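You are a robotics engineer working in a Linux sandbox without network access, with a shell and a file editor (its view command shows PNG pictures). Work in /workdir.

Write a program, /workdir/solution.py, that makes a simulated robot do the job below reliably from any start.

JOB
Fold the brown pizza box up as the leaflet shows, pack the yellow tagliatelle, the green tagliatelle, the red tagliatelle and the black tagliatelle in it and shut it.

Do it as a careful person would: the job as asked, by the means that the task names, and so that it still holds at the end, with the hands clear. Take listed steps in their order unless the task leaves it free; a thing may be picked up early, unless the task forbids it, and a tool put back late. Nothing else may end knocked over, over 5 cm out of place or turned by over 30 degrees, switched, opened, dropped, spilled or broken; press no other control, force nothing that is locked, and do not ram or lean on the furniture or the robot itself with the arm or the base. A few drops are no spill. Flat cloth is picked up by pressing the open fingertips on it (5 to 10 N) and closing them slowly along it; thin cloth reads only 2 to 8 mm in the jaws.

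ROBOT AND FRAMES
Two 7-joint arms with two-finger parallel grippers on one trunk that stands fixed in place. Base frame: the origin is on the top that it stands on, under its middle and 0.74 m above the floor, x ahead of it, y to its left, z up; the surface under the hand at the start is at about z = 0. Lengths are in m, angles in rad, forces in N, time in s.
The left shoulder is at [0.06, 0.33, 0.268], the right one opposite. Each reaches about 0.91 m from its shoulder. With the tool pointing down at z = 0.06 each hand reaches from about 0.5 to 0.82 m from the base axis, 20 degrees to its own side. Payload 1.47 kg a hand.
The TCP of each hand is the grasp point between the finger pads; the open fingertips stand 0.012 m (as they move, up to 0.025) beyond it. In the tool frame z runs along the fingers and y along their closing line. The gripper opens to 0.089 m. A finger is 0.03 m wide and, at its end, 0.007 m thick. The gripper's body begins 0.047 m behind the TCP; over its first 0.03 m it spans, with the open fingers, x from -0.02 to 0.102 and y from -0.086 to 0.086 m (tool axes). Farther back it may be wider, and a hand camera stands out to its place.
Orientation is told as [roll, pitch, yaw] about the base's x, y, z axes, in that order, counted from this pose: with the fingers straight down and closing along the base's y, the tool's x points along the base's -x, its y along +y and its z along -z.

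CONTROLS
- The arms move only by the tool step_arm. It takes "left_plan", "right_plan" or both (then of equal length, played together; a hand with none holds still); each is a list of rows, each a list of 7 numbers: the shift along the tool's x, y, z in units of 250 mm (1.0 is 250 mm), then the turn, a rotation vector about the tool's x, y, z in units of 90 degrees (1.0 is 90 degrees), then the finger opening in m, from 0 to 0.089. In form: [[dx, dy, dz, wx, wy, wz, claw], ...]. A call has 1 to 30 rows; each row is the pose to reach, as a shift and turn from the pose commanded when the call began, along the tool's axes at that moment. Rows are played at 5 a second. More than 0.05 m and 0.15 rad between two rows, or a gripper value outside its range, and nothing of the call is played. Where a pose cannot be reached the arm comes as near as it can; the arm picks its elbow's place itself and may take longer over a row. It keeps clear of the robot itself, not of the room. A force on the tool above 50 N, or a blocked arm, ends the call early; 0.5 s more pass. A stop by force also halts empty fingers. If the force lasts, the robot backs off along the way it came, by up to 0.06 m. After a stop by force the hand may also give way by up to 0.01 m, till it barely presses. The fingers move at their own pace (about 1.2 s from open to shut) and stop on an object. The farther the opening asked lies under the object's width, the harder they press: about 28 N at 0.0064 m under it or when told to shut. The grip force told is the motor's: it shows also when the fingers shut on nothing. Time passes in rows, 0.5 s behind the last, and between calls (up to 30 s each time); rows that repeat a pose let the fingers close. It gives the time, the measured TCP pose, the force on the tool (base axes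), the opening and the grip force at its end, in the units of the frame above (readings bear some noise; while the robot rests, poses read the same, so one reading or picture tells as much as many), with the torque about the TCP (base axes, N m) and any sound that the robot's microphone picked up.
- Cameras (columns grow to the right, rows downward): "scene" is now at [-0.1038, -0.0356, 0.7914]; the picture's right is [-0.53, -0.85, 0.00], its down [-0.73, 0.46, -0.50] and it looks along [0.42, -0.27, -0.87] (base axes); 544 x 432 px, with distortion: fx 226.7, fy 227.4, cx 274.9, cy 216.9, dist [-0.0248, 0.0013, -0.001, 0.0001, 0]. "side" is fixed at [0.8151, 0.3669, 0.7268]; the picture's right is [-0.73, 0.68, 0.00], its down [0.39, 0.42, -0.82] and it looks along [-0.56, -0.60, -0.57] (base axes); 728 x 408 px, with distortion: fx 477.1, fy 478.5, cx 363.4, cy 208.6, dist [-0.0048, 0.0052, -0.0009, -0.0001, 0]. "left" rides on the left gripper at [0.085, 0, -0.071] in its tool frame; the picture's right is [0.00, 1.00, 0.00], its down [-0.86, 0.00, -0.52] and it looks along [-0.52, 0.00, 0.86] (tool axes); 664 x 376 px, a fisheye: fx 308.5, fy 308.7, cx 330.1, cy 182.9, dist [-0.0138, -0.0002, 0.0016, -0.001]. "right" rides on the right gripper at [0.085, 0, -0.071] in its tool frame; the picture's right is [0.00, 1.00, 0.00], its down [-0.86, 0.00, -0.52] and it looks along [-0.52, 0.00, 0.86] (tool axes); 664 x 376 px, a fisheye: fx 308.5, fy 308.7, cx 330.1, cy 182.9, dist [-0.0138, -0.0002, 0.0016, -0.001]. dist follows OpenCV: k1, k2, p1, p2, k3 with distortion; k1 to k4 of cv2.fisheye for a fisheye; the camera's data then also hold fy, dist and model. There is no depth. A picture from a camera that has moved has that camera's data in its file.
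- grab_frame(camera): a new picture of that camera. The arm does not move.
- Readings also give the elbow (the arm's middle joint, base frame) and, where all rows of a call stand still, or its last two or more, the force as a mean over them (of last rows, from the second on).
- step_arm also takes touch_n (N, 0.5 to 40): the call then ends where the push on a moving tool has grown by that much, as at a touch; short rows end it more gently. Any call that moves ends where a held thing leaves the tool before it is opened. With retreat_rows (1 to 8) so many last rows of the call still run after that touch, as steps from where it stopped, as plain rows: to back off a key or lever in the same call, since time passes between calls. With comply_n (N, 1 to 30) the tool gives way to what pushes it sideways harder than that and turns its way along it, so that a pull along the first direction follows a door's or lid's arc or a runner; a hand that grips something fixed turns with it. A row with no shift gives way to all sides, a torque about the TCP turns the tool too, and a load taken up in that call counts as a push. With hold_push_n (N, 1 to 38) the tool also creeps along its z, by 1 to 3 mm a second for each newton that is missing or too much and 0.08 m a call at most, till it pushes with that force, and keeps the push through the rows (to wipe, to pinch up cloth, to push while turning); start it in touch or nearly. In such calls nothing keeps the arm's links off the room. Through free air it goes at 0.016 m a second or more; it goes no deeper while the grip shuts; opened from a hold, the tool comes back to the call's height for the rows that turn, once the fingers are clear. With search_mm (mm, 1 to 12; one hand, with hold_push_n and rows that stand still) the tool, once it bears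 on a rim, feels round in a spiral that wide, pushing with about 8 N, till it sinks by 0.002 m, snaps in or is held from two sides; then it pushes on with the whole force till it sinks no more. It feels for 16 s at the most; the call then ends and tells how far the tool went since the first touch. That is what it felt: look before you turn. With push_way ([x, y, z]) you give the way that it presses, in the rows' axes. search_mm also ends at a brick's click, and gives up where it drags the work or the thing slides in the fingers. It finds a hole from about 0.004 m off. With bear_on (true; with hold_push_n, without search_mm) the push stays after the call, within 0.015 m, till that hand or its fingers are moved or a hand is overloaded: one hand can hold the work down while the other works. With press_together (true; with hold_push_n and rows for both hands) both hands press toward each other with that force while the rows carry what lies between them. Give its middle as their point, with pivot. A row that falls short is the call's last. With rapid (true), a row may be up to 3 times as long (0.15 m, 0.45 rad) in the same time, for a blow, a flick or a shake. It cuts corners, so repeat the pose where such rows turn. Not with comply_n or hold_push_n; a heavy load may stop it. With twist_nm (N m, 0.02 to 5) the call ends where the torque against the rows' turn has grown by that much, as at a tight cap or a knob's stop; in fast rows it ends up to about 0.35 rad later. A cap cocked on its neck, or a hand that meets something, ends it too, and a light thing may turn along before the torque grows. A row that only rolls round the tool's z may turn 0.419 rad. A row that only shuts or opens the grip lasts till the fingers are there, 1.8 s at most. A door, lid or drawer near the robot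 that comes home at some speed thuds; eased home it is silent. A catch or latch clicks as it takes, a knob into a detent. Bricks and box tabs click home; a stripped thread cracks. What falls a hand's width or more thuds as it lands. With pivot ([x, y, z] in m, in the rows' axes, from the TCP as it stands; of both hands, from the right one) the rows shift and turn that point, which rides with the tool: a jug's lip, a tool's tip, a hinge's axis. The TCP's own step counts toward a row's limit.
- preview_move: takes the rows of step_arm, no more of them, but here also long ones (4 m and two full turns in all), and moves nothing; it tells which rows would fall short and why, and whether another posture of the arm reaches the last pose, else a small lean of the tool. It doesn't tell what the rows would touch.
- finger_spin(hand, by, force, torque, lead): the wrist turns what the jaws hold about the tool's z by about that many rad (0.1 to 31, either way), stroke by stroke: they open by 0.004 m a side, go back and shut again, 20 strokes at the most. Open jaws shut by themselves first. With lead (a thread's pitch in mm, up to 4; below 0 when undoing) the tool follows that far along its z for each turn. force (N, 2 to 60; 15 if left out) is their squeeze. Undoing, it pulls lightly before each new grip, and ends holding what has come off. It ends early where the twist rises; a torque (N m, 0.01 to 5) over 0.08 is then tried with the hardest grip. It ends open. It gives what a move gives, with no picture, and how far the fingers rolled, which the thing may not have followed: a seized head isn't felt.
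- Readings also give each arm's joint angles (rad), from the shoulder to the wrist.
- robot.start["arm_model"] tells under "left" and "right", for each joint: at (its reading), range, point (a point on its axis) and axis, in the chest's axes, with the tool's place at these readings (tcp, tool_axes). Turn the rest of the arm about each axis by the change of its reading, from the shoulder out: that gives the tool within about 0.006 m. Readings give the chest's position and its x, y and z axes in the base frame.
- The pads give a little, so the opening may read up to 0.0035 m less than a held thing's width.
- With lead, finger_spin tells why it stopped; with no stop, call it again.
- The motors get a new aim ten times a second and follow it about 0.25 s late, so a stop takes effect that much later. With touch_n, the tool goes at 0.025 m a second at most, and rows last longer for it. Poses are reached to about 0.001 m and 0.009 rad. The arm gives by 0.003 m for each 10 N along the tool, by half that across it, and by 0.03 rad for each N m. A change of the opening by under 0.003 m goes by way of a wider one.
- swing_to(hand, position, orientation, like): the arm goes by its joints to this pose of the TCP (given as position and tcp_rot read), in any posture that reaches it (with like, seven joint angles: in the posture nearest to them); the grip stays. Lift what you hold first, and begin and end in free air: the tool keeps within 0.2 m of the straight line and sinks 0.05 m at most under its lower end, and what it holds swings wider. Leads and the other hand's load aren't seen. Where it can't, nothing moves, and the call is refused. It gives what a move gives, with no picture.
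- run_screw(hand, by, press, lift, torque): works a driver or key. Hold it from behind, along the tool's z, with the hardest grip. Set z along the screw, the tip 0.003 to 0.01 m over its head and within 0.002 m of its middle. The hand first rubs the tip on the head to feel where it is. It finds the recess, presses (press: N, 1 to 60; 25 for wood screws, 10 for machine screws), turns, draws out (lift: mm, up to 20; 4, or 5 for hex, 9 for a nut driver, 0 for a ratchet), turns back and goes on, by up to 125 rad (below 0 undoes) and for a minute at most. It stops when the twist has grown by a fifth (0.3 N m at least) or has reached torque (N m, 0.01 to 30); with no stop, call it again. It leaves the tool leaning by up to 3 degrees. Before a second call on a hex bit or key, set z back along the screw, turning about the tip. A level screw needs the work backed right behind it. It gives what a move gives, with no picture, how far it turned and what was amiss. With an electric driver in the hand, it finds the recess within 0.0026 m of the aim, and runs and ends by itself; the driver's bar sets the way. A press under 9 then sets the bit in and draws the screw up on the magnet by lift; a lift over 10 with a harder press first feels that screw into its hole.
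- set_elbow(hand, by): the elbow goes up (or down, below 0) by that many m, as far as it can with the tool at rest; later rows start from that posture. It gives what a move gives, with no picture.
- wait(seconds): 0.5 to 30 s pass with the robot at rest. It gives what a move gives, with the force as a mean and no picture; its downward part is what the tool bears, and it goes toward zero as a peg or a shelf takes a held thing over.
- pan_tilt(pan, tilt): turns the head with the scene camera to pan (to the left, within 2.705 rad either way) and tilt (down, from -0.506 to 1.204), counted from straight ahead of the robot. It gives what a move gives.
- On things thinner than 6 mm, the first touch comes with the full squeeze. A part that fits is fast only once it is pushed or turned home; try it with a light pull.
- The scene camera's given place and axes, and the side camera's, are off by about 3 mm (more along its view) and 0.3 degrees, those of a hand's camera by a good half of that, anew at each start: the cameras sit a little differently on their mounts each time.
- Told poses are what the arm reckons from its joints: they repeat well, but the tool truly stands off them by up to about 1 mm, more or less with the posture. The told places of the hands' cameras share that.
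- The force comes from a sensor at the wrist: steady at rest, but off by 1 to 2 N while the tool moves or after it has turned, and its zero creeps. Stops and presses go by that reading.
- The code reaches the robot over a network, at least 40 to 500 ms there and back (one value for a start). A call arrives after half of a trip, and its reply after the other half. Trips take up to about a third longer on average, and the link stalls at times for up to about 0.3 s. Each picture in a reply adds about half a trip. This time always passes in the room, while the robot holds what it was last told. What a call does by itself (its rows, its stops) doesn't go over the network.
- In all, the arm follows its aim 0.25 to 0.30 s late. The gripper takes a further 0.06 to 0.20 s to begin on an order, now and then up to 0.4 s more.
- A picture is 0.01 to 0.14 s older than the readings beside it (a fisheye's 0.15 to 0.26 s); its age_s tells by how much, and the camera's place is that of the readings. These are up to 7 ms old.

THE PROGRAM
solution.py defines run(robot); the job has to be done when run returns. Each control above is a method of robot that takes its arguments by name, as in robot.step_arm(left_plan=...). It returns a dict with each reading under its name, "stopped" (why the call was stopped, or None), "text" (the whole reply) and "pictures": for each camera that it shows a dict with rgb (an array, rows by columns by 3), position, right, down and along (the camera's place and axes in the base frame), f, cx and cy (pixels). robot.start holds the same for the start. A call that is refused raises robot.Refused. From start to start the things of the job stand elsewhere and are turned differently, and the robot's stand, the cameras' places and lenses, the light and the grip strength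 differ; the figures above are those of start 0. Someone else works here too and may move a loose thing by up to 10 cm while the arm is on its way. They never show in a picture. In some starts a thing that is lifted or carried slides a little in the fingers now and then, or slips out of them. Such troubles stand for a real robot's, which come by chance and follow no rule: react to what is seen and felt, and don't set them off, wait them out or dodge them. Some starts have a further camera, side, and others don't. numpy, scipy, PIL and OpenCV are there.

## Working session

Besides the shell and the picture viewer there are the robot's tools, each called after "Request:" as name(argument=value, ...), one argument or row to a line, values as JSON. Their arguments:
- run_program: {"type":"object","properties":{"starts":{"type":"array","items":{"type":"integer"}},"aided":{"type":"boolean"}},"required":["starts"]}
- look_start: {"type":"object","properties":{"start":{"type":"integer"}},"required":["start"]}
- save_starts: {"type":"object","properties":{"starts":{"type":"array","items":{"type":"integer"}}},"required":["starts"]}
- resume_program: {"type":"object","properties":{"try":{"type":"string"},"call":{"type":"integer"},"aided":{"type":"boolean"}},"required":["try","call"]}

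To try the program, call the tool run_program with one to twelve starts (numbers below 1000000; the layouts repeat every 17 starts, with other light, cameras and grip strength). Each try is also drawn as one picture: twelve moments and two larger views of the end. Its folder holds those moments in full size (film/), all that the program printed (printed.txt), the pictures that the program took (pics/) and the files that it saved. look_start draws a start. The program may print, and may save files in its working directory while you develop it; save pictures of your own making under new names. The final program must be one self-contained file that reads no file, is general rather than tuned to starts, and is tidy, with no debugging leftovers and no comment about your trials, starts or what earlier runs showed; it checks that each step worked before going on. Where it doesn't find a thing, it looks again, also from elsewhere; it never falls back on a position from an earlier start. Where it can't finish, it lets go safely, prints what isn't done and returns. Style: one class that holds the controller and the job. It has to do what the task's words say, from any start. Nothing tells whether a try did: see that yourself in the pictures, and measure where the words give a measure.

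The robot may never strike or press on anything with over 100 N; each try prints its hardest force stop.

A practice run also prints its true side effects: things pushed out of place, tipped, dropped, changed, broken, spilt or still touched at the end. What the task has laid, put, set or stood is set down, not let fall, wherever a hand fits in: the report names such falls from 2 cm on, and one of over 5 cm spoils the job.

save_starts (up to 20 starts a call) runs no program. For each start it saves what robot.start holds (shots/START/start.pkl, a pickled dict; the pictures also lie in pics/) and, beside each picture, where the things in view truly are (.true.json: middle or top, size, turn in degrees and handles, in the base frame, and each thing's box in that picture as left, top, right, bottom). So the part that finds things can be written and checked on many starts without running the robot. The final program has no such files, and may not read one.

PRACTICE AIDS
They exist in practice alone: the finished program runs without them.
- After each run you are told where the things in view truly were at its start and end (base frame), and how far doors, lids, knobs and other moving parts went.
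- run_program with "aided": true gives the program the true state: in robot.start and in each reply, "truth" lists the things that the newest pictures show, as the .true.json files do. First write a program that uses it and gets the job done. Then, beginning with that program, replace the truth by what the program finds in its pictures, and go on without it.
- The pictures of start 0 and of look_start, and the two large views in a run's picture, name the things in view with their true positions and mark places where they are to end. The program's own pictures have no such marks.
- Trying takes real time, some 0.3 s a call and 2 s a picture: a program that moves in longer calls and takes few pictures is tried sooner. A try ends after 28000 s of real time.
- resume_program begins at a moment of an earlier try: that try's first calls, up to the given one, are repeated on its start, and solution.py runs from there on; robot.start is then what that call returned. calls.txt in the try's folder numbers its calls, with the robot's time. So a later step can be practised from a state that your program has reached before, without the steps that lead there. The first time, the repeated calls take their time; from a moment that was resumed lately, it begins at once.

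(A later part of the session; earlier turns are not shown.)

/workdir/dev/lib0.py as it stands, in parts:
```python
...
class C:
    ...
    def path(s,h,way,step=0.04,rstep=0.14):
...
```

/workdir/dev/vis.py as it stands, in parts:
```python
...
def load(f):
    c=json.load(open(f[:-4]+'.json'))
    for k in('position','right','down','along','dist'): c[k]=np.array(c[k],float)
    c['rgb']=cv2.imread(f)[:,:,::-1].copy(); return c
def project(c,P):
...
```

```bash
cd /workdir && python - <<'E'
import sys; sys.path.insert(0,'dev')
from vis import *
# rectify the leaflet's face from the pictures that see it largest
o=np.array([0.41,-0.126]); import json
t=[x for x in json.load(open('shots/0/pics/000_scene.true.json'))['things'] if x['name']=='leaflet'][0]; yaw=np.radians(t['yaw'])
ex=np.array([np.cos(yaw),np.sin(yaw),0]); ey=np.array([-np.sin(yaw),np.cos(yaw),0]); up=ey*0.5+np.array([0,0,0.866])
a,b=np.meshgrid(np.arange(-0.21,0.21,0.0005),np.arange(0.3,0,-0.0005))
P=np.r_[t['centre'][:2],0]-ey*0.0965+a[...,None]*ex+b[...,None]*up
out=[]
for f in sorted(glob.glob('runs/002_start0/pics/0[01]*_left.png'))+glob.glob('runs/003_start0/pics/017_left.png'):
    c=load(f); u,v,ok=project(c,P); im=cv2.remap(c['rgb'],u.astype('f4'),v.astype('f4'),cv2.INTER_CUBIC); im[~ok]=0
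    d=np.linalg.norm(P[400,650]-c['position']); print(f,ok.mean().round(2),ok[330:480,420:].mean().round(2),d.round(2)); out.append((ok[330:480,420:].mean()/d,im))
out.sort(key=lambda x:-x[0]); cv2.imwrite('pics/m.png',np.hstack([x[1] for x in out[:2]])[:,:,::-1])
E
```

```text
runs/002_start0/pics/000_left.png 1.0 1.0 0.35
runs/002_start0/pics/003_left.png 1.0 1.0 0.29
runs/002_start0/pics/005_left.png 0.96 1.0 0.29
runs/002_start0/pics/008_left.png 0.96 1.0 0.21
runs/002_start0/pics/010_left.png 0.91 1.0 0.21
runs/002_start0/pics/012_left.png 0.91 1.0 0.29
runs/002_start0/pics/015_left.png 0.8 1.0 0.39
runs/002_start0/pics/017_left.png 0.32 0.44 0.28
runs/002_start0/pics/019_left.png 0.36 0.69 0.38
runs/003_start0/pics/017_left.png 0.02 0.0 0.33
```

View /workdir/pics/m.png

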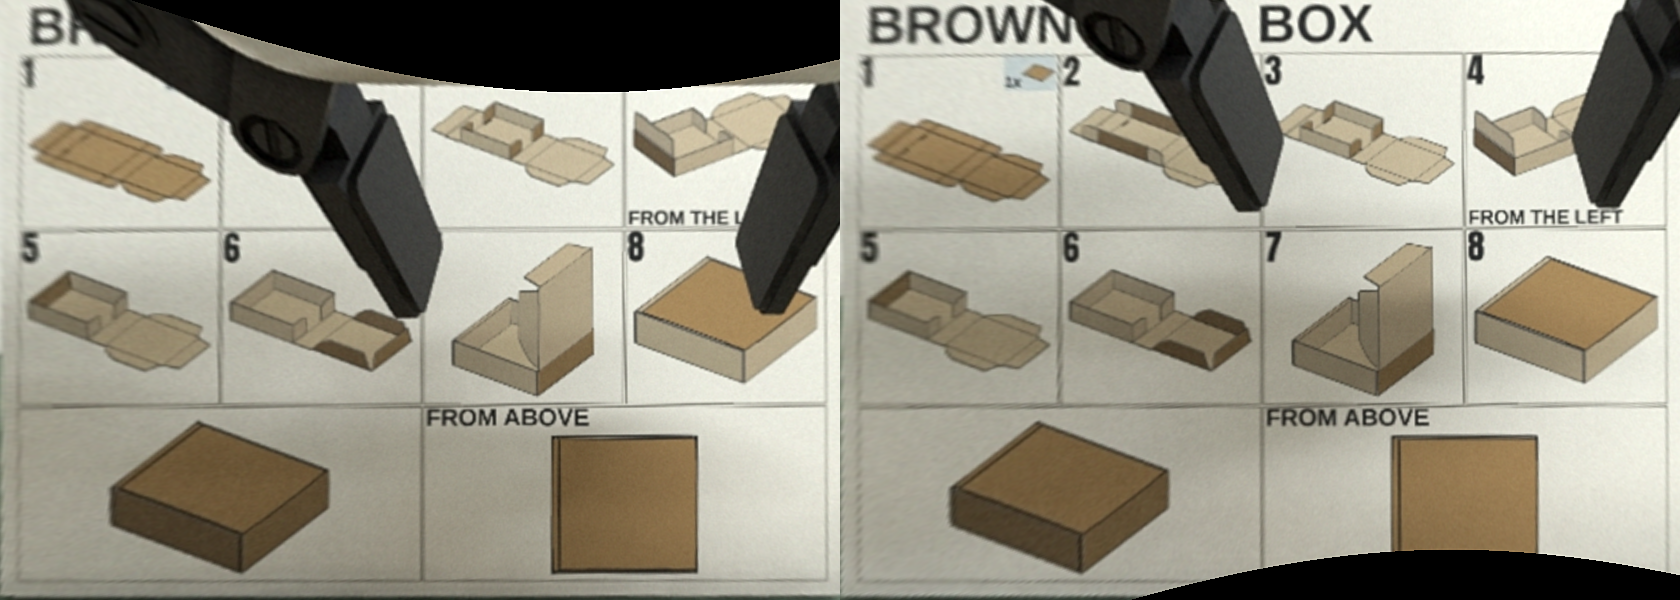

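```bash
cd /workdir && ls && ls src dev && wc -l src/*.py dev/*.py && cat src/a_head.py src/b_kin.py
```

```text
comp.txt
dev
pics
runs
shots
solution.py
src
start0
dev:
aid.py
d_act_old.py
d_act_v2.py
e1.py
e2.py
e3.py
e4.py
e5.py
e6.py
e7.py
fake.py
fitc.py
kin.py
last.sh
lib0.py
mk.sh
model.py
mont.py
ov.py
t1.py
t2.py
t3.py
t4.py
t5.py
t6.py
t7.py
vis.py
x1.py
x2.py
x3.py

src:
a_head.py
b_kin.py
c_core.py
d_act.py
   188 src/a_head.py
    80 src/b_kin.py
   271 src/c_core.py
   437 src/d_act.py
    51 dev/aid.py
   171 dev/d_act_old.py
   289 dev/d_act_v2.py
    15 dev/e1.py
    23 dev/e2.py
    31 dev/e3.py
    25 dev/e4.py
    19 dev/e5.py
    35 dev/e6.py
     8 dev/e7.py
    27 dev/fake.py
    17 dev/fitc.py
    64 dev/kin.py
    79 dev/lib0.py
     1 dev/model.py
    14 dev/mont.py
    20 dev/ov.py
    18 dev/t1.py
    42 dev/t2.py
    16 dev/t3.py
    14 dev/t4.py
    13 dev/t5.py
    15 dev/t6.py
    21 dev/t7.py
    34 dev/vis.py
     7 dev/x1.py
    12 dev/x2.py
    28 dev/x3.py
  2085 total
"""Folds a pizza box from its flat blank, packs four pasta nests in it and shuts it."""
import itertools
import re

import cv2
import numpy as np
from scipy.spatial.transform import Rotation

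HANDS = ("left", "right")
OTHER = {"left": "right", "right": "left"}
X, Y, Z = np.eye(3)
TOOL_DOWN = np.diag([-1.0, 1.0, -1.0])
WIDE = 0.0888
CARD = 0.003
HOLD_FORCE = 38
DWELL = 7
WALL_HEIGHT = 0.0565
OVERFOLD = {"side": 154, "wing": 168, "flap": 175}
ELBOW_LIMIT = 2.95
LEAFLET = (0.42, 0.193, 0.265)
LEAFLET_LEAN = np.radians(30)


def mirrored(points):
    return [(-x, y) for x, y in reversed(points)]


def symmetric(points):
    return points + mirrored(points)


def blank_panels():
    """The blank, lying flat: name -> (parent, point on the crease, way outward, outline).

    The box frame has its origin under the middle of the base, y toward the lid and z up.
    """
    side = [(91.6, -93.2), (144.6, -93.2), (144.6, 93.2), (91.6, 93.2)]
    back_ear = [(94, 93.2), (142, 93.2), (142, 139), (129, 152), (94, 152)]
    front_ear = [(x, -y) for x, y in reversed(back_ear)]
    wing = [(86.9, 155), (103, 159), (117, 170), (127, 187), (131, 205), (131, 306), (86.9, 324)]
    inner = [(33, -206), (33, -209), (68, -209), (68, -206), (87, -206), (87, -156.7)]
    panels = {
        "base": (None, (0, 0), X, symmetric([(91.6, -96.5), (91.6, 96.5)])),
        "front wall": ("base", (0, -96.5), -Y, symmetric([(91.6, -150.1), (91.6, -96.5)])),
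        "wall top": ("front wall", (0, -150.1), -Y, symmetric([(87, -156.7), (87, -150.1)])),
        "inner wall": ("wall top", (0, -156.7), -Y, symmetric(inner)),
        "back wall": ("base", (0, 96.5), Y, symmetric([(91.6, 96.5), (91.6, 149.7)])),
        "lid": ("back wall", (0, 149.7), Y, symmetric([(86.9, 149.7), (86.9, 333)])),
        "lid flap": ("lid", (0, 333), Y, symmetric([(82, 333), (70, 377)])),
    }
    for name, sign, flip in (("right", 1, list), ("left", -1, mirrored)):
        panels[name + " side"] = ("base", (sign * 91.6, 0), sign * X, flip(side))
        panels[name + " front ear"] = (name + " side", (sign * 118, -93.2), -Y, flip(front_ear))
        panels[name + " back ear"] = (name + " side", (sign * 118, 93.2), Y, flip(back_ear))
        panels[name + " lid wing"] = ("lid", (sign * 86.9, 255), sign * X, flip(wing))

    def metres(points):
        points = np.array(points, float) / 1000
        return np.concatenate([points, np.full(points.shape[:-1] + (1,), CARD / 2)], -1)

    return {name: (parent, metres(crease), out, metres(outline))
            for name, (parent, crease, out, outline) in panels.items()}


PANELS = blank_panels()

# The robot's fixed parts as capsules: both ends and the radius.
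TRUNK = [((0, 0, 0), (0, 0, 0.01), 0.055), ((-0.08, 0, 0.08), (0.06, 0, 0.08), 0.03),
         ((0, 0, 0.1), (-0.1, 0, 0.75), 0.028), ((-0.1, -0.03, 0.78), (-0.1, 0.03, 0.78), 0.07)]


def unit(v):
    v = np.asarray(v, float)
    return v / np.linalg.norm(v, axis=-1, keepdims=True)


def dot(a, b):
    return np.sum(a * b, -1)


def apply(rot, v):
    return (rot @ np.asarray(v, float)[..., None])[..., 0]


def inverse(rot):
    return np.swapaxes(rot, -1, -2)


def wrap(angle):
    return (angle + np.pi) % (2 * np.pi) - np.pi


def turn(axis, angle):
    """Rotation matrices about unit axes; both arguments broadcast."""
    angle = np.asarray(angle, float)[..., None, None]
    cross = np.cross(np.asarray(axis, float)[..., None, :], -np.eye(3))
    return np.eye(3) + np.sin(angle) * cross + (1 - np.cos(angle)) * (cross @ cross)


def angle_about(axis, a, b):
    return np.arctan2(dot(axis, np.cross(a, b)), dot(a, b) - dot(a, axis) * dot(b, axis))


def turns_meeting(axis, v, w, value):
    """Both angles t for which turn(axis, t) @ v has the given dot product with w (nan if none)."""
    along = dot(axis, v) * dot(axis, w)
    a, b = dot(v, w) - along, dot(np.cross(axis, v), w)
    with np.errstate(invalid="ignore", divide="ignore"):
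        spread = np.arccos((value - along) / np.hypot(a, b))
    return np.arctan2(b, a) + np.stack([spread, -spread])


def upright(closing):
    """The tool's axes with the fingers straight down and closing along the given way."""
    return np.column_stack([np.cross(closing, -Z), closing, -Z])


def fingertip(gap):
    """How far the fingertips stand beyond the TCP at this opening."""
    return np.interp(gap, [0, 0.02, 0.04, 0.06, 0.075, 0.089], [0.0242, 0.025, 0.0239, 0.0208, 0.017, 0.012])


def tip_pose(point, rot, gap, finger=0):
    """The pose (TCP, axes, opening) that puts a fingertip's pad side, or the middle of both, at a point."""
    return np.asarray(point, float) - rot @ [0, finger * gap / 2, fingertip(gap)], rot, gap


def raised(pose, by):
    return pose[0] + by * Z, pose[1], pose[2]


def placed(place, pose):
    """A pose given in the box frame, for the box at place (x, y, yaw)."""
    rot = turn(Z, place[2])
    return rot @ pose[0] + [place[0], place[1], 0], rot @ pose[1], pose[2]


def between(poses, step, turn_step):
    """The poses that follow the first one, filled in so that no step is longer than given."""
    out = []
    for (p0, r0, _), (p1, r1, gap) in zip(poses, poses[1:]):
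        spin = Rotation.from_matrix(r0.T @ r1).as_rotvec()
        count = max(1, int(np.ceil(max(np.linalg.norm(p1 - p0) / step, np.linalg.norm(spin) / turn_step) - 1e-6)))
        for share in np.arange(1, count + 1) / count:
            out.append((p0 + (p1 - p0) * share, r0 @ Rotation.from_rotvec(spin * share).as_matrix(), gap))
    return out


def panel_frames(place, folds):
    """Each panel's rotation and shift from the flat blank to the base frame."""
    frames = {}
    for name, (parent, crease, out, _) in PANELS.items():
        if parent is None:
            frames[name] = turn(Z, place[2]), np.array([place[0], place[1], 0.0])
        else:
            rot, shift = frames[parent]
            bend = turn(np.cross(out, Z), np.radians(folds.get(name, 0.0)))
            frames[name] = rot @ bend, shift + rot @ (crease - bend @ crease)
    return frames


def capsule_distance(points, a, b):
    a, span = np.asarray(a, float), np.subtract(b, a)
    share = np.clip((points - a) @ span / (span @ span), 0, 1)
    return np.linalg.norm(points - a - share[..., None] * span, axis=-1)


def crowding(gap):
    """The cost of passing something at this distance."""
    return 2.0 * (np.maximum(0, 0.03 - gap) / 0.03) ** 2


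def hand_balls(p, rot, gap):
    """Centres of the balls that cover a hand; their radii are HAND_RADII."""
    gap = np.broadcast_to(gap, p.shape[:-1])[..., None, None]
    local = HAND_BALLS[:, :3] + gap * HAND_BALLS[:, 3:6]
    return p[..., None, :] + local @ inverse(rot)


# Balls over a hand, in the tool frame: centre, its shift for each metre of opening, radius.
HAND_BALLS = np.array(
    [(0, s * 0.002, 0.010, 0, s * 0.5, -0.12, 0.014) for s in (1, -1)]
    + [(0, s * 0.008, -0.018, 0, s * 0.5, -0.12, 0.019) for s in (1, -1)]
    + [(0, s * 0.034, -0.052, 0, s * 0.37, -0.08, 0.021) for s in (1, -1)]
    + [(0, s * 0.022, -0.082, 0, 0, 0, 0.037) for s in (1, -1)]
    + [(0, 0, z, 0, 0, 0, 0.046) for z in (-0.12, -0.16, -0.2)]
    + [(0.089, 0, -0.08, 0, 0, 0, 0.026), (0.055, 0, -0.1, 0, 0, 0, 0.018)])
HAND_RADII = HAND_BALLS[:, 6]


def read_arm(start, hand):
    """An arm's joint axes at its first posture, and balls that cover its links."""
    model, chest = start["arm_model"][hand], np.array(start["chest position"])
    point, axis = np.array(model["point"]) + chest, unit(model["axis"])
    shoulder, upper, elbow, wrist = point[0], point[2], point[3], point[4]
    forearm = wrist + axis[4] * dot(elbow - wrist, axis[4])
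    flange = point[6] + axis[6] * dot(wrist - point[6], axis[6])
    balls = [(0, shoulder + s * 0.045 * axis[1], 0.055) for s in (1, -1)]
    balls += [(2, shoulder + (upper - shoulder) * s, 0.064) for s in (0.3, 0.5, 0.7, 0.9)]
    balls += [(3, elbow + s * 0.04 * axis[3], 0.056) for s in (1, -1)]
    balls += [(3, forearm + (wrist - forearm) * s, 0.055) for s in (0.1, 0.28, 0.46, 0.64, 0.82)]
    balls += [(4, wrist + s * 0.035 * axis[5], 0.046) for s in (1, -1)] + [(5, flange, 0.048)]
    u, _, v = np.linalg.svd(np.array(model["tool_axes"]).T)
    link, centre, radius = (np.array(column) for column in zip(*balls))
    limits = np.array(model["range"])
    limits[3, 1] = min(limits[3, 1], ELBOW_LIMIT)
    return {"at": np.array(model["at"]), "range": limits, "point": point, "axis": axis,
            "tcp": np.array(model["tcp"]) + chest, "rot": u @ v, "link": link, "centre": centre,
            "radius": np.r_[radius, HAND_RADII]}


def forward(arm, q):
    """The TCP, the tool's axes, the links' balls and the Jacobian at joint angles q."""
    rot, shift, balls, axes, points = np.eye(3), np.zeros(3), [], [], []
    for j in range(7):
        step = turn(arm["axis"][j], q[..., j] - arm["at"][j])
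        shift = shift + apply(rot, arm["point"][j] - step @ arm["point"][j])
        rot = rot @ step
        axes.append(rot @ arm["axis"][j])
        points.append(rot @ arm["point"][j] + shift)
        balls.append(arm["centre"][arm["link"] == j] @ inverse(rot) + shift[..., None, :])
    tcp, axes = rot @ arm["tcp"] + shift, np.stack(axes, -2)
    lever = np.cross(axes, tcp[..., None, :] - np.stack(points, -2))
    return tcp, rot @ arm["rot"], np.concatenate(balls, -2), inverse(np.concatenate([lever, axes], -1))


def backward(arm, p, rot, last):
    """The four postures that reach a pose with the last joint at a given angle (nan where there is none)."""
    a, shoulder, elbow, wrist = arm["axis"], arm["point"][0], arm["point"][3], arm["point"][4]
    r7 = rot @ arm["rot"].T
    r6 = r7 @ turn(a[6], arm["at"][6] - last)
    reach = p + r7 @ (arm["point"][6] - arm["tcp"]) + r6 @ (wrist - arm["point"][6]) - shoulder
    fore, upper = wrist - elbow, elbow - shoulder
    d4 = turns_meeting(a[3], fore, upper, (dot(reach, reach) - fore @ fore - upper @ upper) / 2)[0]
    r4 = turn(a[3], d4)
    aimed = turn(unit(unit(reach) + unit(upper + r4 @ fore)), np.pi)
    r3 = turn(unit(reach), turns_meeting(unit(reach), aimed @ r4 @ a[4], r6 @ a[5], 0.0)) @ aimed
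    d2 = turns_meeting(a[1], a[2], a[0], (r3 @ a[2]) @ a[0])
    r2 = turn(a[1], d2)
    d1 = angle_about(a[0], r2 @ a[2], r3 @ a[2])
    d3 = angle_about(a[2], a[1], inverse(turn(a[0], d1) @ r2) @ r3 @ a[1])
    rest = inverse(r3 @ r4) @ r6
    d5, d6 = angle_about(a[4], a[5], rest @ a[5]), -angle_about(a[5], a[4], inverse(rest) @ a[4])
    q = np.stack(np.broadcast_arrays(d1, d2, d3, d4, d5, d6, last - arm["at"][6]), -1) + arm["at"]
    middle = arm["range"].mean(1)
    return (wrap(q - middle) + middle).reshape(4, *q.shape[2:])


def follow(arm, q, p, rot):
    """The posture in which the arm arrives at a nearby pose, moving its joints as little as it can."""
    for _ in range(3):
        tcp, now, _, jacobian = forward(arm, q)
        error = np.concatenate([p - tcp, Rotation.from_matrix(rot @ inverse(now)).as_rotvec()], -1)
        square = jacobian @ inverse(jacobian) + 1e-5 * np.eye(6)
        q = q + np.clip(apply(inverse(jacobian), np.linalg.solve(square, error[..., None])[..., 0]), -0.6, 0.6)
    return q


def gaps_between(a, a_radii, b, b_radii):
    """The least gap between each set of balls in a (n, balls, 3) and each in b (m, balls, 3)."""
    flat_a, flat_b = a.reshape(-1, 3).astype("f4"), b.reshape(-1, 3).astype("f4")
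    square = dot(flat_a, flat_a)[:, None] + dot(flat_b, flat_b) - 2 * flat_a @ flat_b.T
    gap = np.sqrt(np.maximum(square, 0)).reshape(len(a), -1, len(b), b.shape[1]) - b_radii.astype("f4")
    return (gap.min(3) - a_radii[:, None]).min(1)


def swing_time(path):
    return sum(1 + np.abs(b - a).max() for a, b in zip(path, path[1:]))
```

```bash
cd /workdir && cat src/c_core.py
```

```text
class PizzaBoxJob:
    """Drives both arms: plans their postures, looks, folds the box, packs it and shuts it."""

    def __init__(self, robot):
        self.robot = robot
        self.now = robot.start
        self.arms = {hand: read_arm(robot.start, hand) for hand in HANDS}
        self.aim = {hand: self.pose(hand) for hand in HANDS}
        self.place = None
        self.folds = {}
        self.leaflet = None
        self.left_limit = 0.49
        self.vias = {}
        self.heard = ""

    # ---- readings and plain moves ----

    def pose(self, hand):
        rot = Rotation.from_euler("xyz", self.now[hand + "_tcp_rot"]).as_matrix() @ TOOL_DOWN
        return np.array(self.now[hand + "_position"]), rot, float(np.clip(self.now[hand + "_opening"], 0, WIDE))

    def joints(self, hand):
        return np.array(self.now[hand + "_joint angles"])

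    def force(self, hand):
        return np.array(self.now[hand + "_contact_force"])

    def move(self, hand, poses, step=0.04, turn_step=0.14, carrying=False, **options):
        """Plays a path of poses with one hand; tells whether it ran to its end."""
        path = between([self.aim[hand], *poses], step, turn_step)
        while path:
            p0, r0, _ = self.aim[hand]
            part = path[:30]
            rows = [[*(r0.T @ (p - p0) / 0.25).tolist(),
                     *(Rotation.from_matrix(r0.T @ rot).as_rotvec() / (np.pi / 2)).tolist(), float(gap)]
                    for p, rot, gap in part]
            self.now = self.robot.step_arm(**{hand + "_plan": rows}, **options)
            self.heard += self.now["text"]
            stopped = self.now["stopped"] or ""
            if not stopped and "out of reach" not in self.now["text"]:
                self.aim[hand], path = part[-1], path[30:]
                continue
            row = re.search(r"row (\d+)", stopped)
            row = min(int(row[1]), len(part)) if row else len(part)
            self.aim[hand] = (*self.pose(hand)[:2], part[row - 1][2])
            if carrying or "left the tool" not in stopped:
                return False
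            path = between([self.aim[hand], *path[row - 1:]], step * 1.01, turn_step * 1.01)
        return True

    def grip(self, hand, gap):
        return self.move(hand, [(*self.aim[hand][:2], gap)])

    def swing(self, hand, q, halvings=3):
        """Takes an arm to a posture by its joints, in shorter stretches where the robot refuses a long one."""
        p, rot = forward(self.arms[hand], q)[:2]
        angles = Rotation.from_matrix(rot @ TOOL_DOWN).as_euler("xyz")
        try:
            self.now = self.robot.swing_to(hand=hand, position=p.tolist(), orientation=angles.tolist(), like=q.tolist())
        except self.robot.Refused:
            self.log("refused", hand, halvings, self.joints(hand), q)
            return halvings > 0 and all(self.swing(hand, via, halvings - 1) for via in ((self.joints(hand) + q) / 2, q))
        self.aim[hand] = (*(self.pose(hand)[:2] if self.now["stopped"] else (p, rot)), self.aim[hand][2])
        return not self.now["stopped"]

    # ---- keeping clear ----

    def balls(self, hand, q, gap):
        p, rot, links, _ = forward(self.arms[hand], q)
        return np.concatenate([links, hand_balls(p, rot, gap)], -2)

    def leaflet_distance(self, points):
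        x, y, yaw = self.leaflet
        across, deep, high = np.moveaxis((points - [x, y, 0]) @ turn(Z, yaw), -1, 0)
        deep = deep + LEAFLET[1] / 2
        face = high * np.sin(LEAFLET_LEAN) - deep * np.cos(LEAFLET_LEAN)
        out = np.stack([np.abs(across) - LEAFLET[0] / 2, np.maximum(face, -deep),
                        np.maximum(high - LEAFLET[2], deep - LEAFLET[1])])
        return np.maximum(np.linalg.norm(np.maximum(out[:2], 0), axis=0) + np.minimum(out[:2].max(0), 0), out[2])

    def room_gap(self, points, radii):
        """The gap from each set of balls to the leaflet, the camera mast and the arms' columns."""
        distance = self.leaflet_distance(points)
        for a, b, radius in TRUNK:
            distance = np.minimum(distance, capsule_distance(points, a, b) - radius)
        for arm in self.arms.values():
            shoulder = arm["point"][0]
            distance = np.minimum(distance, capsule_distance(points, shoulder * [1, 1, 0], shoulder) - 0.07)
        return (np.minimum(distance, self.left_limit - points[..., 1]) - radii).min(-1)

    def arm_gap(self, hand, balls):
        """The gap from an arm to the room, the table and its own upper parts."""
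        radii = self.arms[hand]["radius"]
        gap = self.room_gap(balls[..., 4:, :], radii[4:])
        gap = np.minimum(gap, self.left_limit - (balls[..., 2:4, 1] + radii[2:4]).max(-1))
        inner = np.linalg.norm(balls[..., :5, None, :] - balls[..., None, 13:, :], axis=-1)
        return np.minimum(gap, (inner - radii[:5, None] - radii[13:]).min((-1, -2)) - 0.012)

    def box_gap(self, points, radii, place=None):
        """The gap from each set of balls to the table and to the panels that stand up."""
        distance = points[..., 2]
        for name, (rot, shift) in panel_frames(self.place if place is None else place, self.folds).items():
            outline = PANELS[name][3]
            if (outline @ rot.T + shift)[:, 2].max() > 0.015:
                local = (points - shift) @ rot
                outside = local - np.clip(local, outline.min(0), outline.max(0))
                distance = np.minimum(distance, np.linalg.norm(outside, axis=-1))
        return (distance - radii).min(-1)

    def postures(self, hand, strokes, keep=40, handicap=0.0):
        """The best ways for an arm to play any one of several paths.

        Gives their costs, which path each plays, its first posture and the balls that it sweeps.
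        """
        arm = self.arms[hand]
        keys = np.unique(np.linspace(0, len(strokes[0]) - 1, 7).round().astype(int))
        p, rot, gap = (np.array([[stroke[k][i] for k in keys] for stroke in strokes]) for i in range(3))
        able = np.flatnonzero(self.room_gap(hand_balls(p, rot, gap), HAND_RADII).min(1) > 0)
        q = backward(arm, p[able, 0, None], rot[able, 0, None], np.linspace(-2.85, 2.85, 20))
        which = np.broadcast_to(able[:, None], q.shape[:-1]).ravel()
        q = q.reshape(-1, 7)
        good = (self.joint_room(hand, q) > 0.1) & (np.abs(q[:, 1]) < 1.25) & (np.abs(q[:, 2]) < 1.9)
        which, path = which[good], [q[good]]
        if not len(which):
            return []
        for k in range(1, len(keys)):
            path.append(follow(arm, path[-1], p[which, k], rot[which, k]))
        path = np.stack(path, 1)
        tcp, axes, links, _ = forward(arm, path)
        balls = np.concatenate([links, hand_balls(tcp, axes, gap[which])], -2)
        clear, room = self.arm_gap(hand, balls).min(1), self.joint_room(hand, path).min(1)
        good = (clear > 0) & (room > 0.08) & (np.linalg.norm(tcp - p[which], axis=-1).max(1) < 0.002)
        cost = (crowding(clear) + 4 * np.maximum(0, 0.25 - room) + 0.15 * np.abs(np.diff(path, axis=1)).max(2).sum(1)
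                + 0.15 * np.abs(path[:, 0] - self.joints(hand)).max(1) + 0.3 * np.abs(np.sin(path[:, :, 4])).mean(1)
                + 0.8 * (np.cos(path[:, 0, 4]) < 0) + 0.15 * path[:, 0, 2] ** 2 + np.broadcast_to(handicap, len(strokes))[which])
        order = np.flatnonzero(good)[np.argsort(cost[good])]
        rank = np.array([np.sum(which[order[:i]] == which[k]) for i, k in enumerate(order)], int)
        order = order[np.argsort(cost[order] + 0.15 * rank)][:keep]
        return [(cost[k], which[k], path[k, 0], balls[k].reshape(-1, 3)) for k in order]

    def joint_room(self, hand, q):
        low, high = self.arms[hand]["range"].T
        return np.minimum(q - low, high - q).min(-1)

    def pair_gaps(self, hand, ways, other_ways):
        a, b = (np.array([way[3] for way in group]) for group in (ways, other_ways))
        a_radii, b_radii = (np.resize(self.arms[h]["radius"], balls.shape[1]) for h, balls in ((hand, a), (OTHER[hand], b)))
        return gaps_between(a, a_radii, b, b_radii)

    def posture_gap(self, hand, q, other):
        """The gap from an arm in each posture q to everything, while the other arm stands at other."""
        balls, radii = self.balls(hand, q, self.aim[hand][2]), self.arms[hand]["radius"]
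        others = self.balls(OTHER[hand], other, self.aim[OTHER[hand]][2])
        apart = gaps_between(balls.reshape(-1, len(radii), 3), radii, others[None], self.arms[OTHER[hand]]["radius"])
        gap = np.minimum(self.arm_gap(hand, balls), self.box_gap(balls, radii) - 0.005)
        return np.minimum(gap, apart.reshape(gap.shape))

    def can_swing(self, hand, start, end, other):
        """Tells for pairs of postures whether the joints may go straight from one to the other."""
        start, end = np.broadcast_arrays(np.atleast_2d(start), np.atleast_2d(end))
        share = np.linspace(0, 1, 16)
        q = start[:, None] + (end - start)[:, None] * share[:, None]
        gap, tcp = self.posture_gap(hand, q, other), forward(self.arms[hand], q)[0]
        allowed = np.minimum(gap[:, :1] + 0.1 * share, gap[:, -1:] + 0.1 * (1 - share)) - 0.002
        stray = np.linalg.norm(tcp - tcp[:, :1] - (tcp[:, -1:] - tcp[:, :1]) * share[:, None], axis=-1).max(1)
        sink = np.minimum(tcp[:, 0, 2], tcp[:, -1, 2]) - tcp[..., 2].min(1)
        return (stray < 0.18) & (sink < 0.04) & (gap >= np.minimum(allowed, 0.015)).all(1)

    def via_postures(self, hand):
        """Postures in free air that a swing may pass through, the most natural ones first."""
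        if hand not in self.vias:
            shoulder, rng = self.arms[hand]["point"][0], np.random.default_rng(1)
            inward, strokes = -np.sign(shoulder[1]), []
            for _ in range(110):
                reach, bearing = rng.uniform(0.22, 0.45), inward * rng.uniform(-0.7, 1.3)
                point = shoulder * [1, 1, 0] + [reach * np.cos(bearing), reach * np.sin(bearing), rng.uniform(0.14, 0.38)]
                strokes.append([(point, turn(Z, rng.uniform(-np.pi, np.pi)) @ TOOL_DOWN, WIDE)])
            q = np.array([way[2] for way in self.postures(hand, strokes, keep=10000)])
            q = q[self.arm_gap(hand, self.balls(hand, q, WIDE)) > 0.025]
            oddness = np.abs(q[:, 2]) + np.abs(q[:, 4])
            chosen, apart = [], np.full(len(q), 10.0)
            for _ in range(120):
                chosen.append(np.argmax(apart / (1 + oddness)))
                apart = np.minimum(apart, np.linalg.norm(q - q[chosen[-1]], axis=1))
            self.vias[hand] = q[chosen]
        return self.vias[hand]

    def route(self, hand, start, end, other, rounds):
        """The postures to swing through from start to end, or None: grows a tree from either end."""
        if np.abs(end - start).max() < 0.01:
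            return []
        if self.posture_gap(hand, end, other) < -0.001:
            return None
        if self.can_swing(hand, start, end, other)[0]:
            return [end]
        rng, trees, tried = np.random.default_rng(2), [[[start]], [[end]]], set()
        for attempt in range(rounds):
            for tree in trees:
                tips = np.array([branch[-1] for branch in tree])
                q = self.via_postures(hand)
                if attempt:
                    roots = rng.integers(len(tips), size=90) * (rng.random(90) < 0.6)
                    q = np.vstack([q[attempt % 2::2], tips[roots] + rng.normal(0, 0.35, (90, 7))])
                q = q[(self.joint_room(hand, q) > 0.1) & (self.posture_gap(hand, q, other) > 0.015)]
                apart = np.abs(q[:, None] - tips).max(2)
                q, apart = q[apart.min(1) > 0], apart[apart.min(1) > 0]
                if len(q):
                    good = self.can_swing(hand, tips[apart.argmin(1)], q, other)
                    tree += [tree[k] + [node] for k, node in zip(apart.argmin(1)[good], q[good])]
            tips = [np.array([branch[-1] for branch in tree]) for tree in trees]
            effort = [np.array([swing_time(branch) for branch in tree]) for tree in trees]
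            apart = np.abs(tips[0][:, None] - tips[1]).max(2)
            total = effort[0][:, None] + effort[1] + 2 * apart + (apart > 0)
            pairs = [pair for pair in zip(*np.unravel_index(np.argsort(total, None), total.shape)) if pair not in tried][:120]
            tried.update(pairs)
            if pairs:
                a, b = np.transpose(pairs)
                for k in np.flatnonzero(self.can_swing(hand, tips[0][a], tips[1][b], other))[:1]:
                    return self.shortened(hand, trees[0][a[k]] + trees[1][b[k]][::-1], other)
        return None

    def shortened(self, hand, path, other):
        out, at = [], 0
        while at < len(path) - 1:
            good = self.can_swing(hand, path[at], path[at + 1:], other)
            good[0] = True
            at += 1 + np.flatnonzero(good)[-1]
            out.append(path[at])
        return out

    def waiting_postures(self, hand, swept):
        """Postures, handiest first, in which an arm is clear of the balls that the other one sweeps."""
        q = np.vstack([self.joints(hand), self.via_postures(hand)])
        balls, radii = self.balls(hand, q, self.aim[hand][2]), self.arms[hand]["radius"]
        gap = gaps_between(balls, radii, swept[None], np.resize(self.arms[OTHER[hand]]["radius"], len(swept)))[:, 0]
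        gap[1:] = np.minimum(gap[1:], self.box_gap(balls[1:], radii))
        cost = np.abs(q - q[0]).max(1) - 12 * np.minimum(gap, 0.15)
        cost[1:] += 2 + np.abs(q[1:, 2]) + np.abs(q[1:, 4])
        return q[gap > 0.02][np.argsort(cost[gap > 0.02])]

    def schedule(self, goals):
        """An order of swings that takes the arms to their goal postures, or None."""
        start = {hand: self.joints(hand) for hand in HANDS}
        direct = [[(hand, goals[hand]), (OTHER[hand], goals[OTHER[hand]])] for hand in HANDS]
        aside = {}
        for hand in HANDS:
            sweep = np.linspace(start[OTHER[hand]], goals[OTHER[hand]], 6)
            aside[hand] = self.waiting_postures(hand, self.balls(OTHER[hand], sweep, WIDE).reshape(-1, 3))[:3]
        one_aside = [[(hand, aside[hand][k]), *order] for k in range(3) for hand, order in zip(HANDS[::-1], direct)
                     if k < len(aside[hand])]
        both_aside = [[first[0], second[0], *order] for first, second in itertools.permutations(one_aside[:2])
                      for order in direct]
        for orders, rounds in ((direct, 1), (one_aside[:2], 1), (one_aside[2:], 1), (direct, 4), (one_aside[:2], 4),
                               (both_aside, 4)):
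            found = [swings for swings in (self.swings_for(order, start, rounds) for order in orders) if swings is not None]
            if found:
                return min(found, key=lambda swings: sum(
                    swing_time([start[hand]] + [q for h, q in swings if h == hand]) for hand in HANDS))
        return None

    def swings_for(self, order, start, rounds):
        at, swings = dict(start), []
        for hand, q in order:
            route = self.route(hand, at[hand], q, at[OTHER[hand]], rounds)
            if route is None:
                return None
            swings += [(hand, via) for via in route]
            at[hand] = q
        return swings
```

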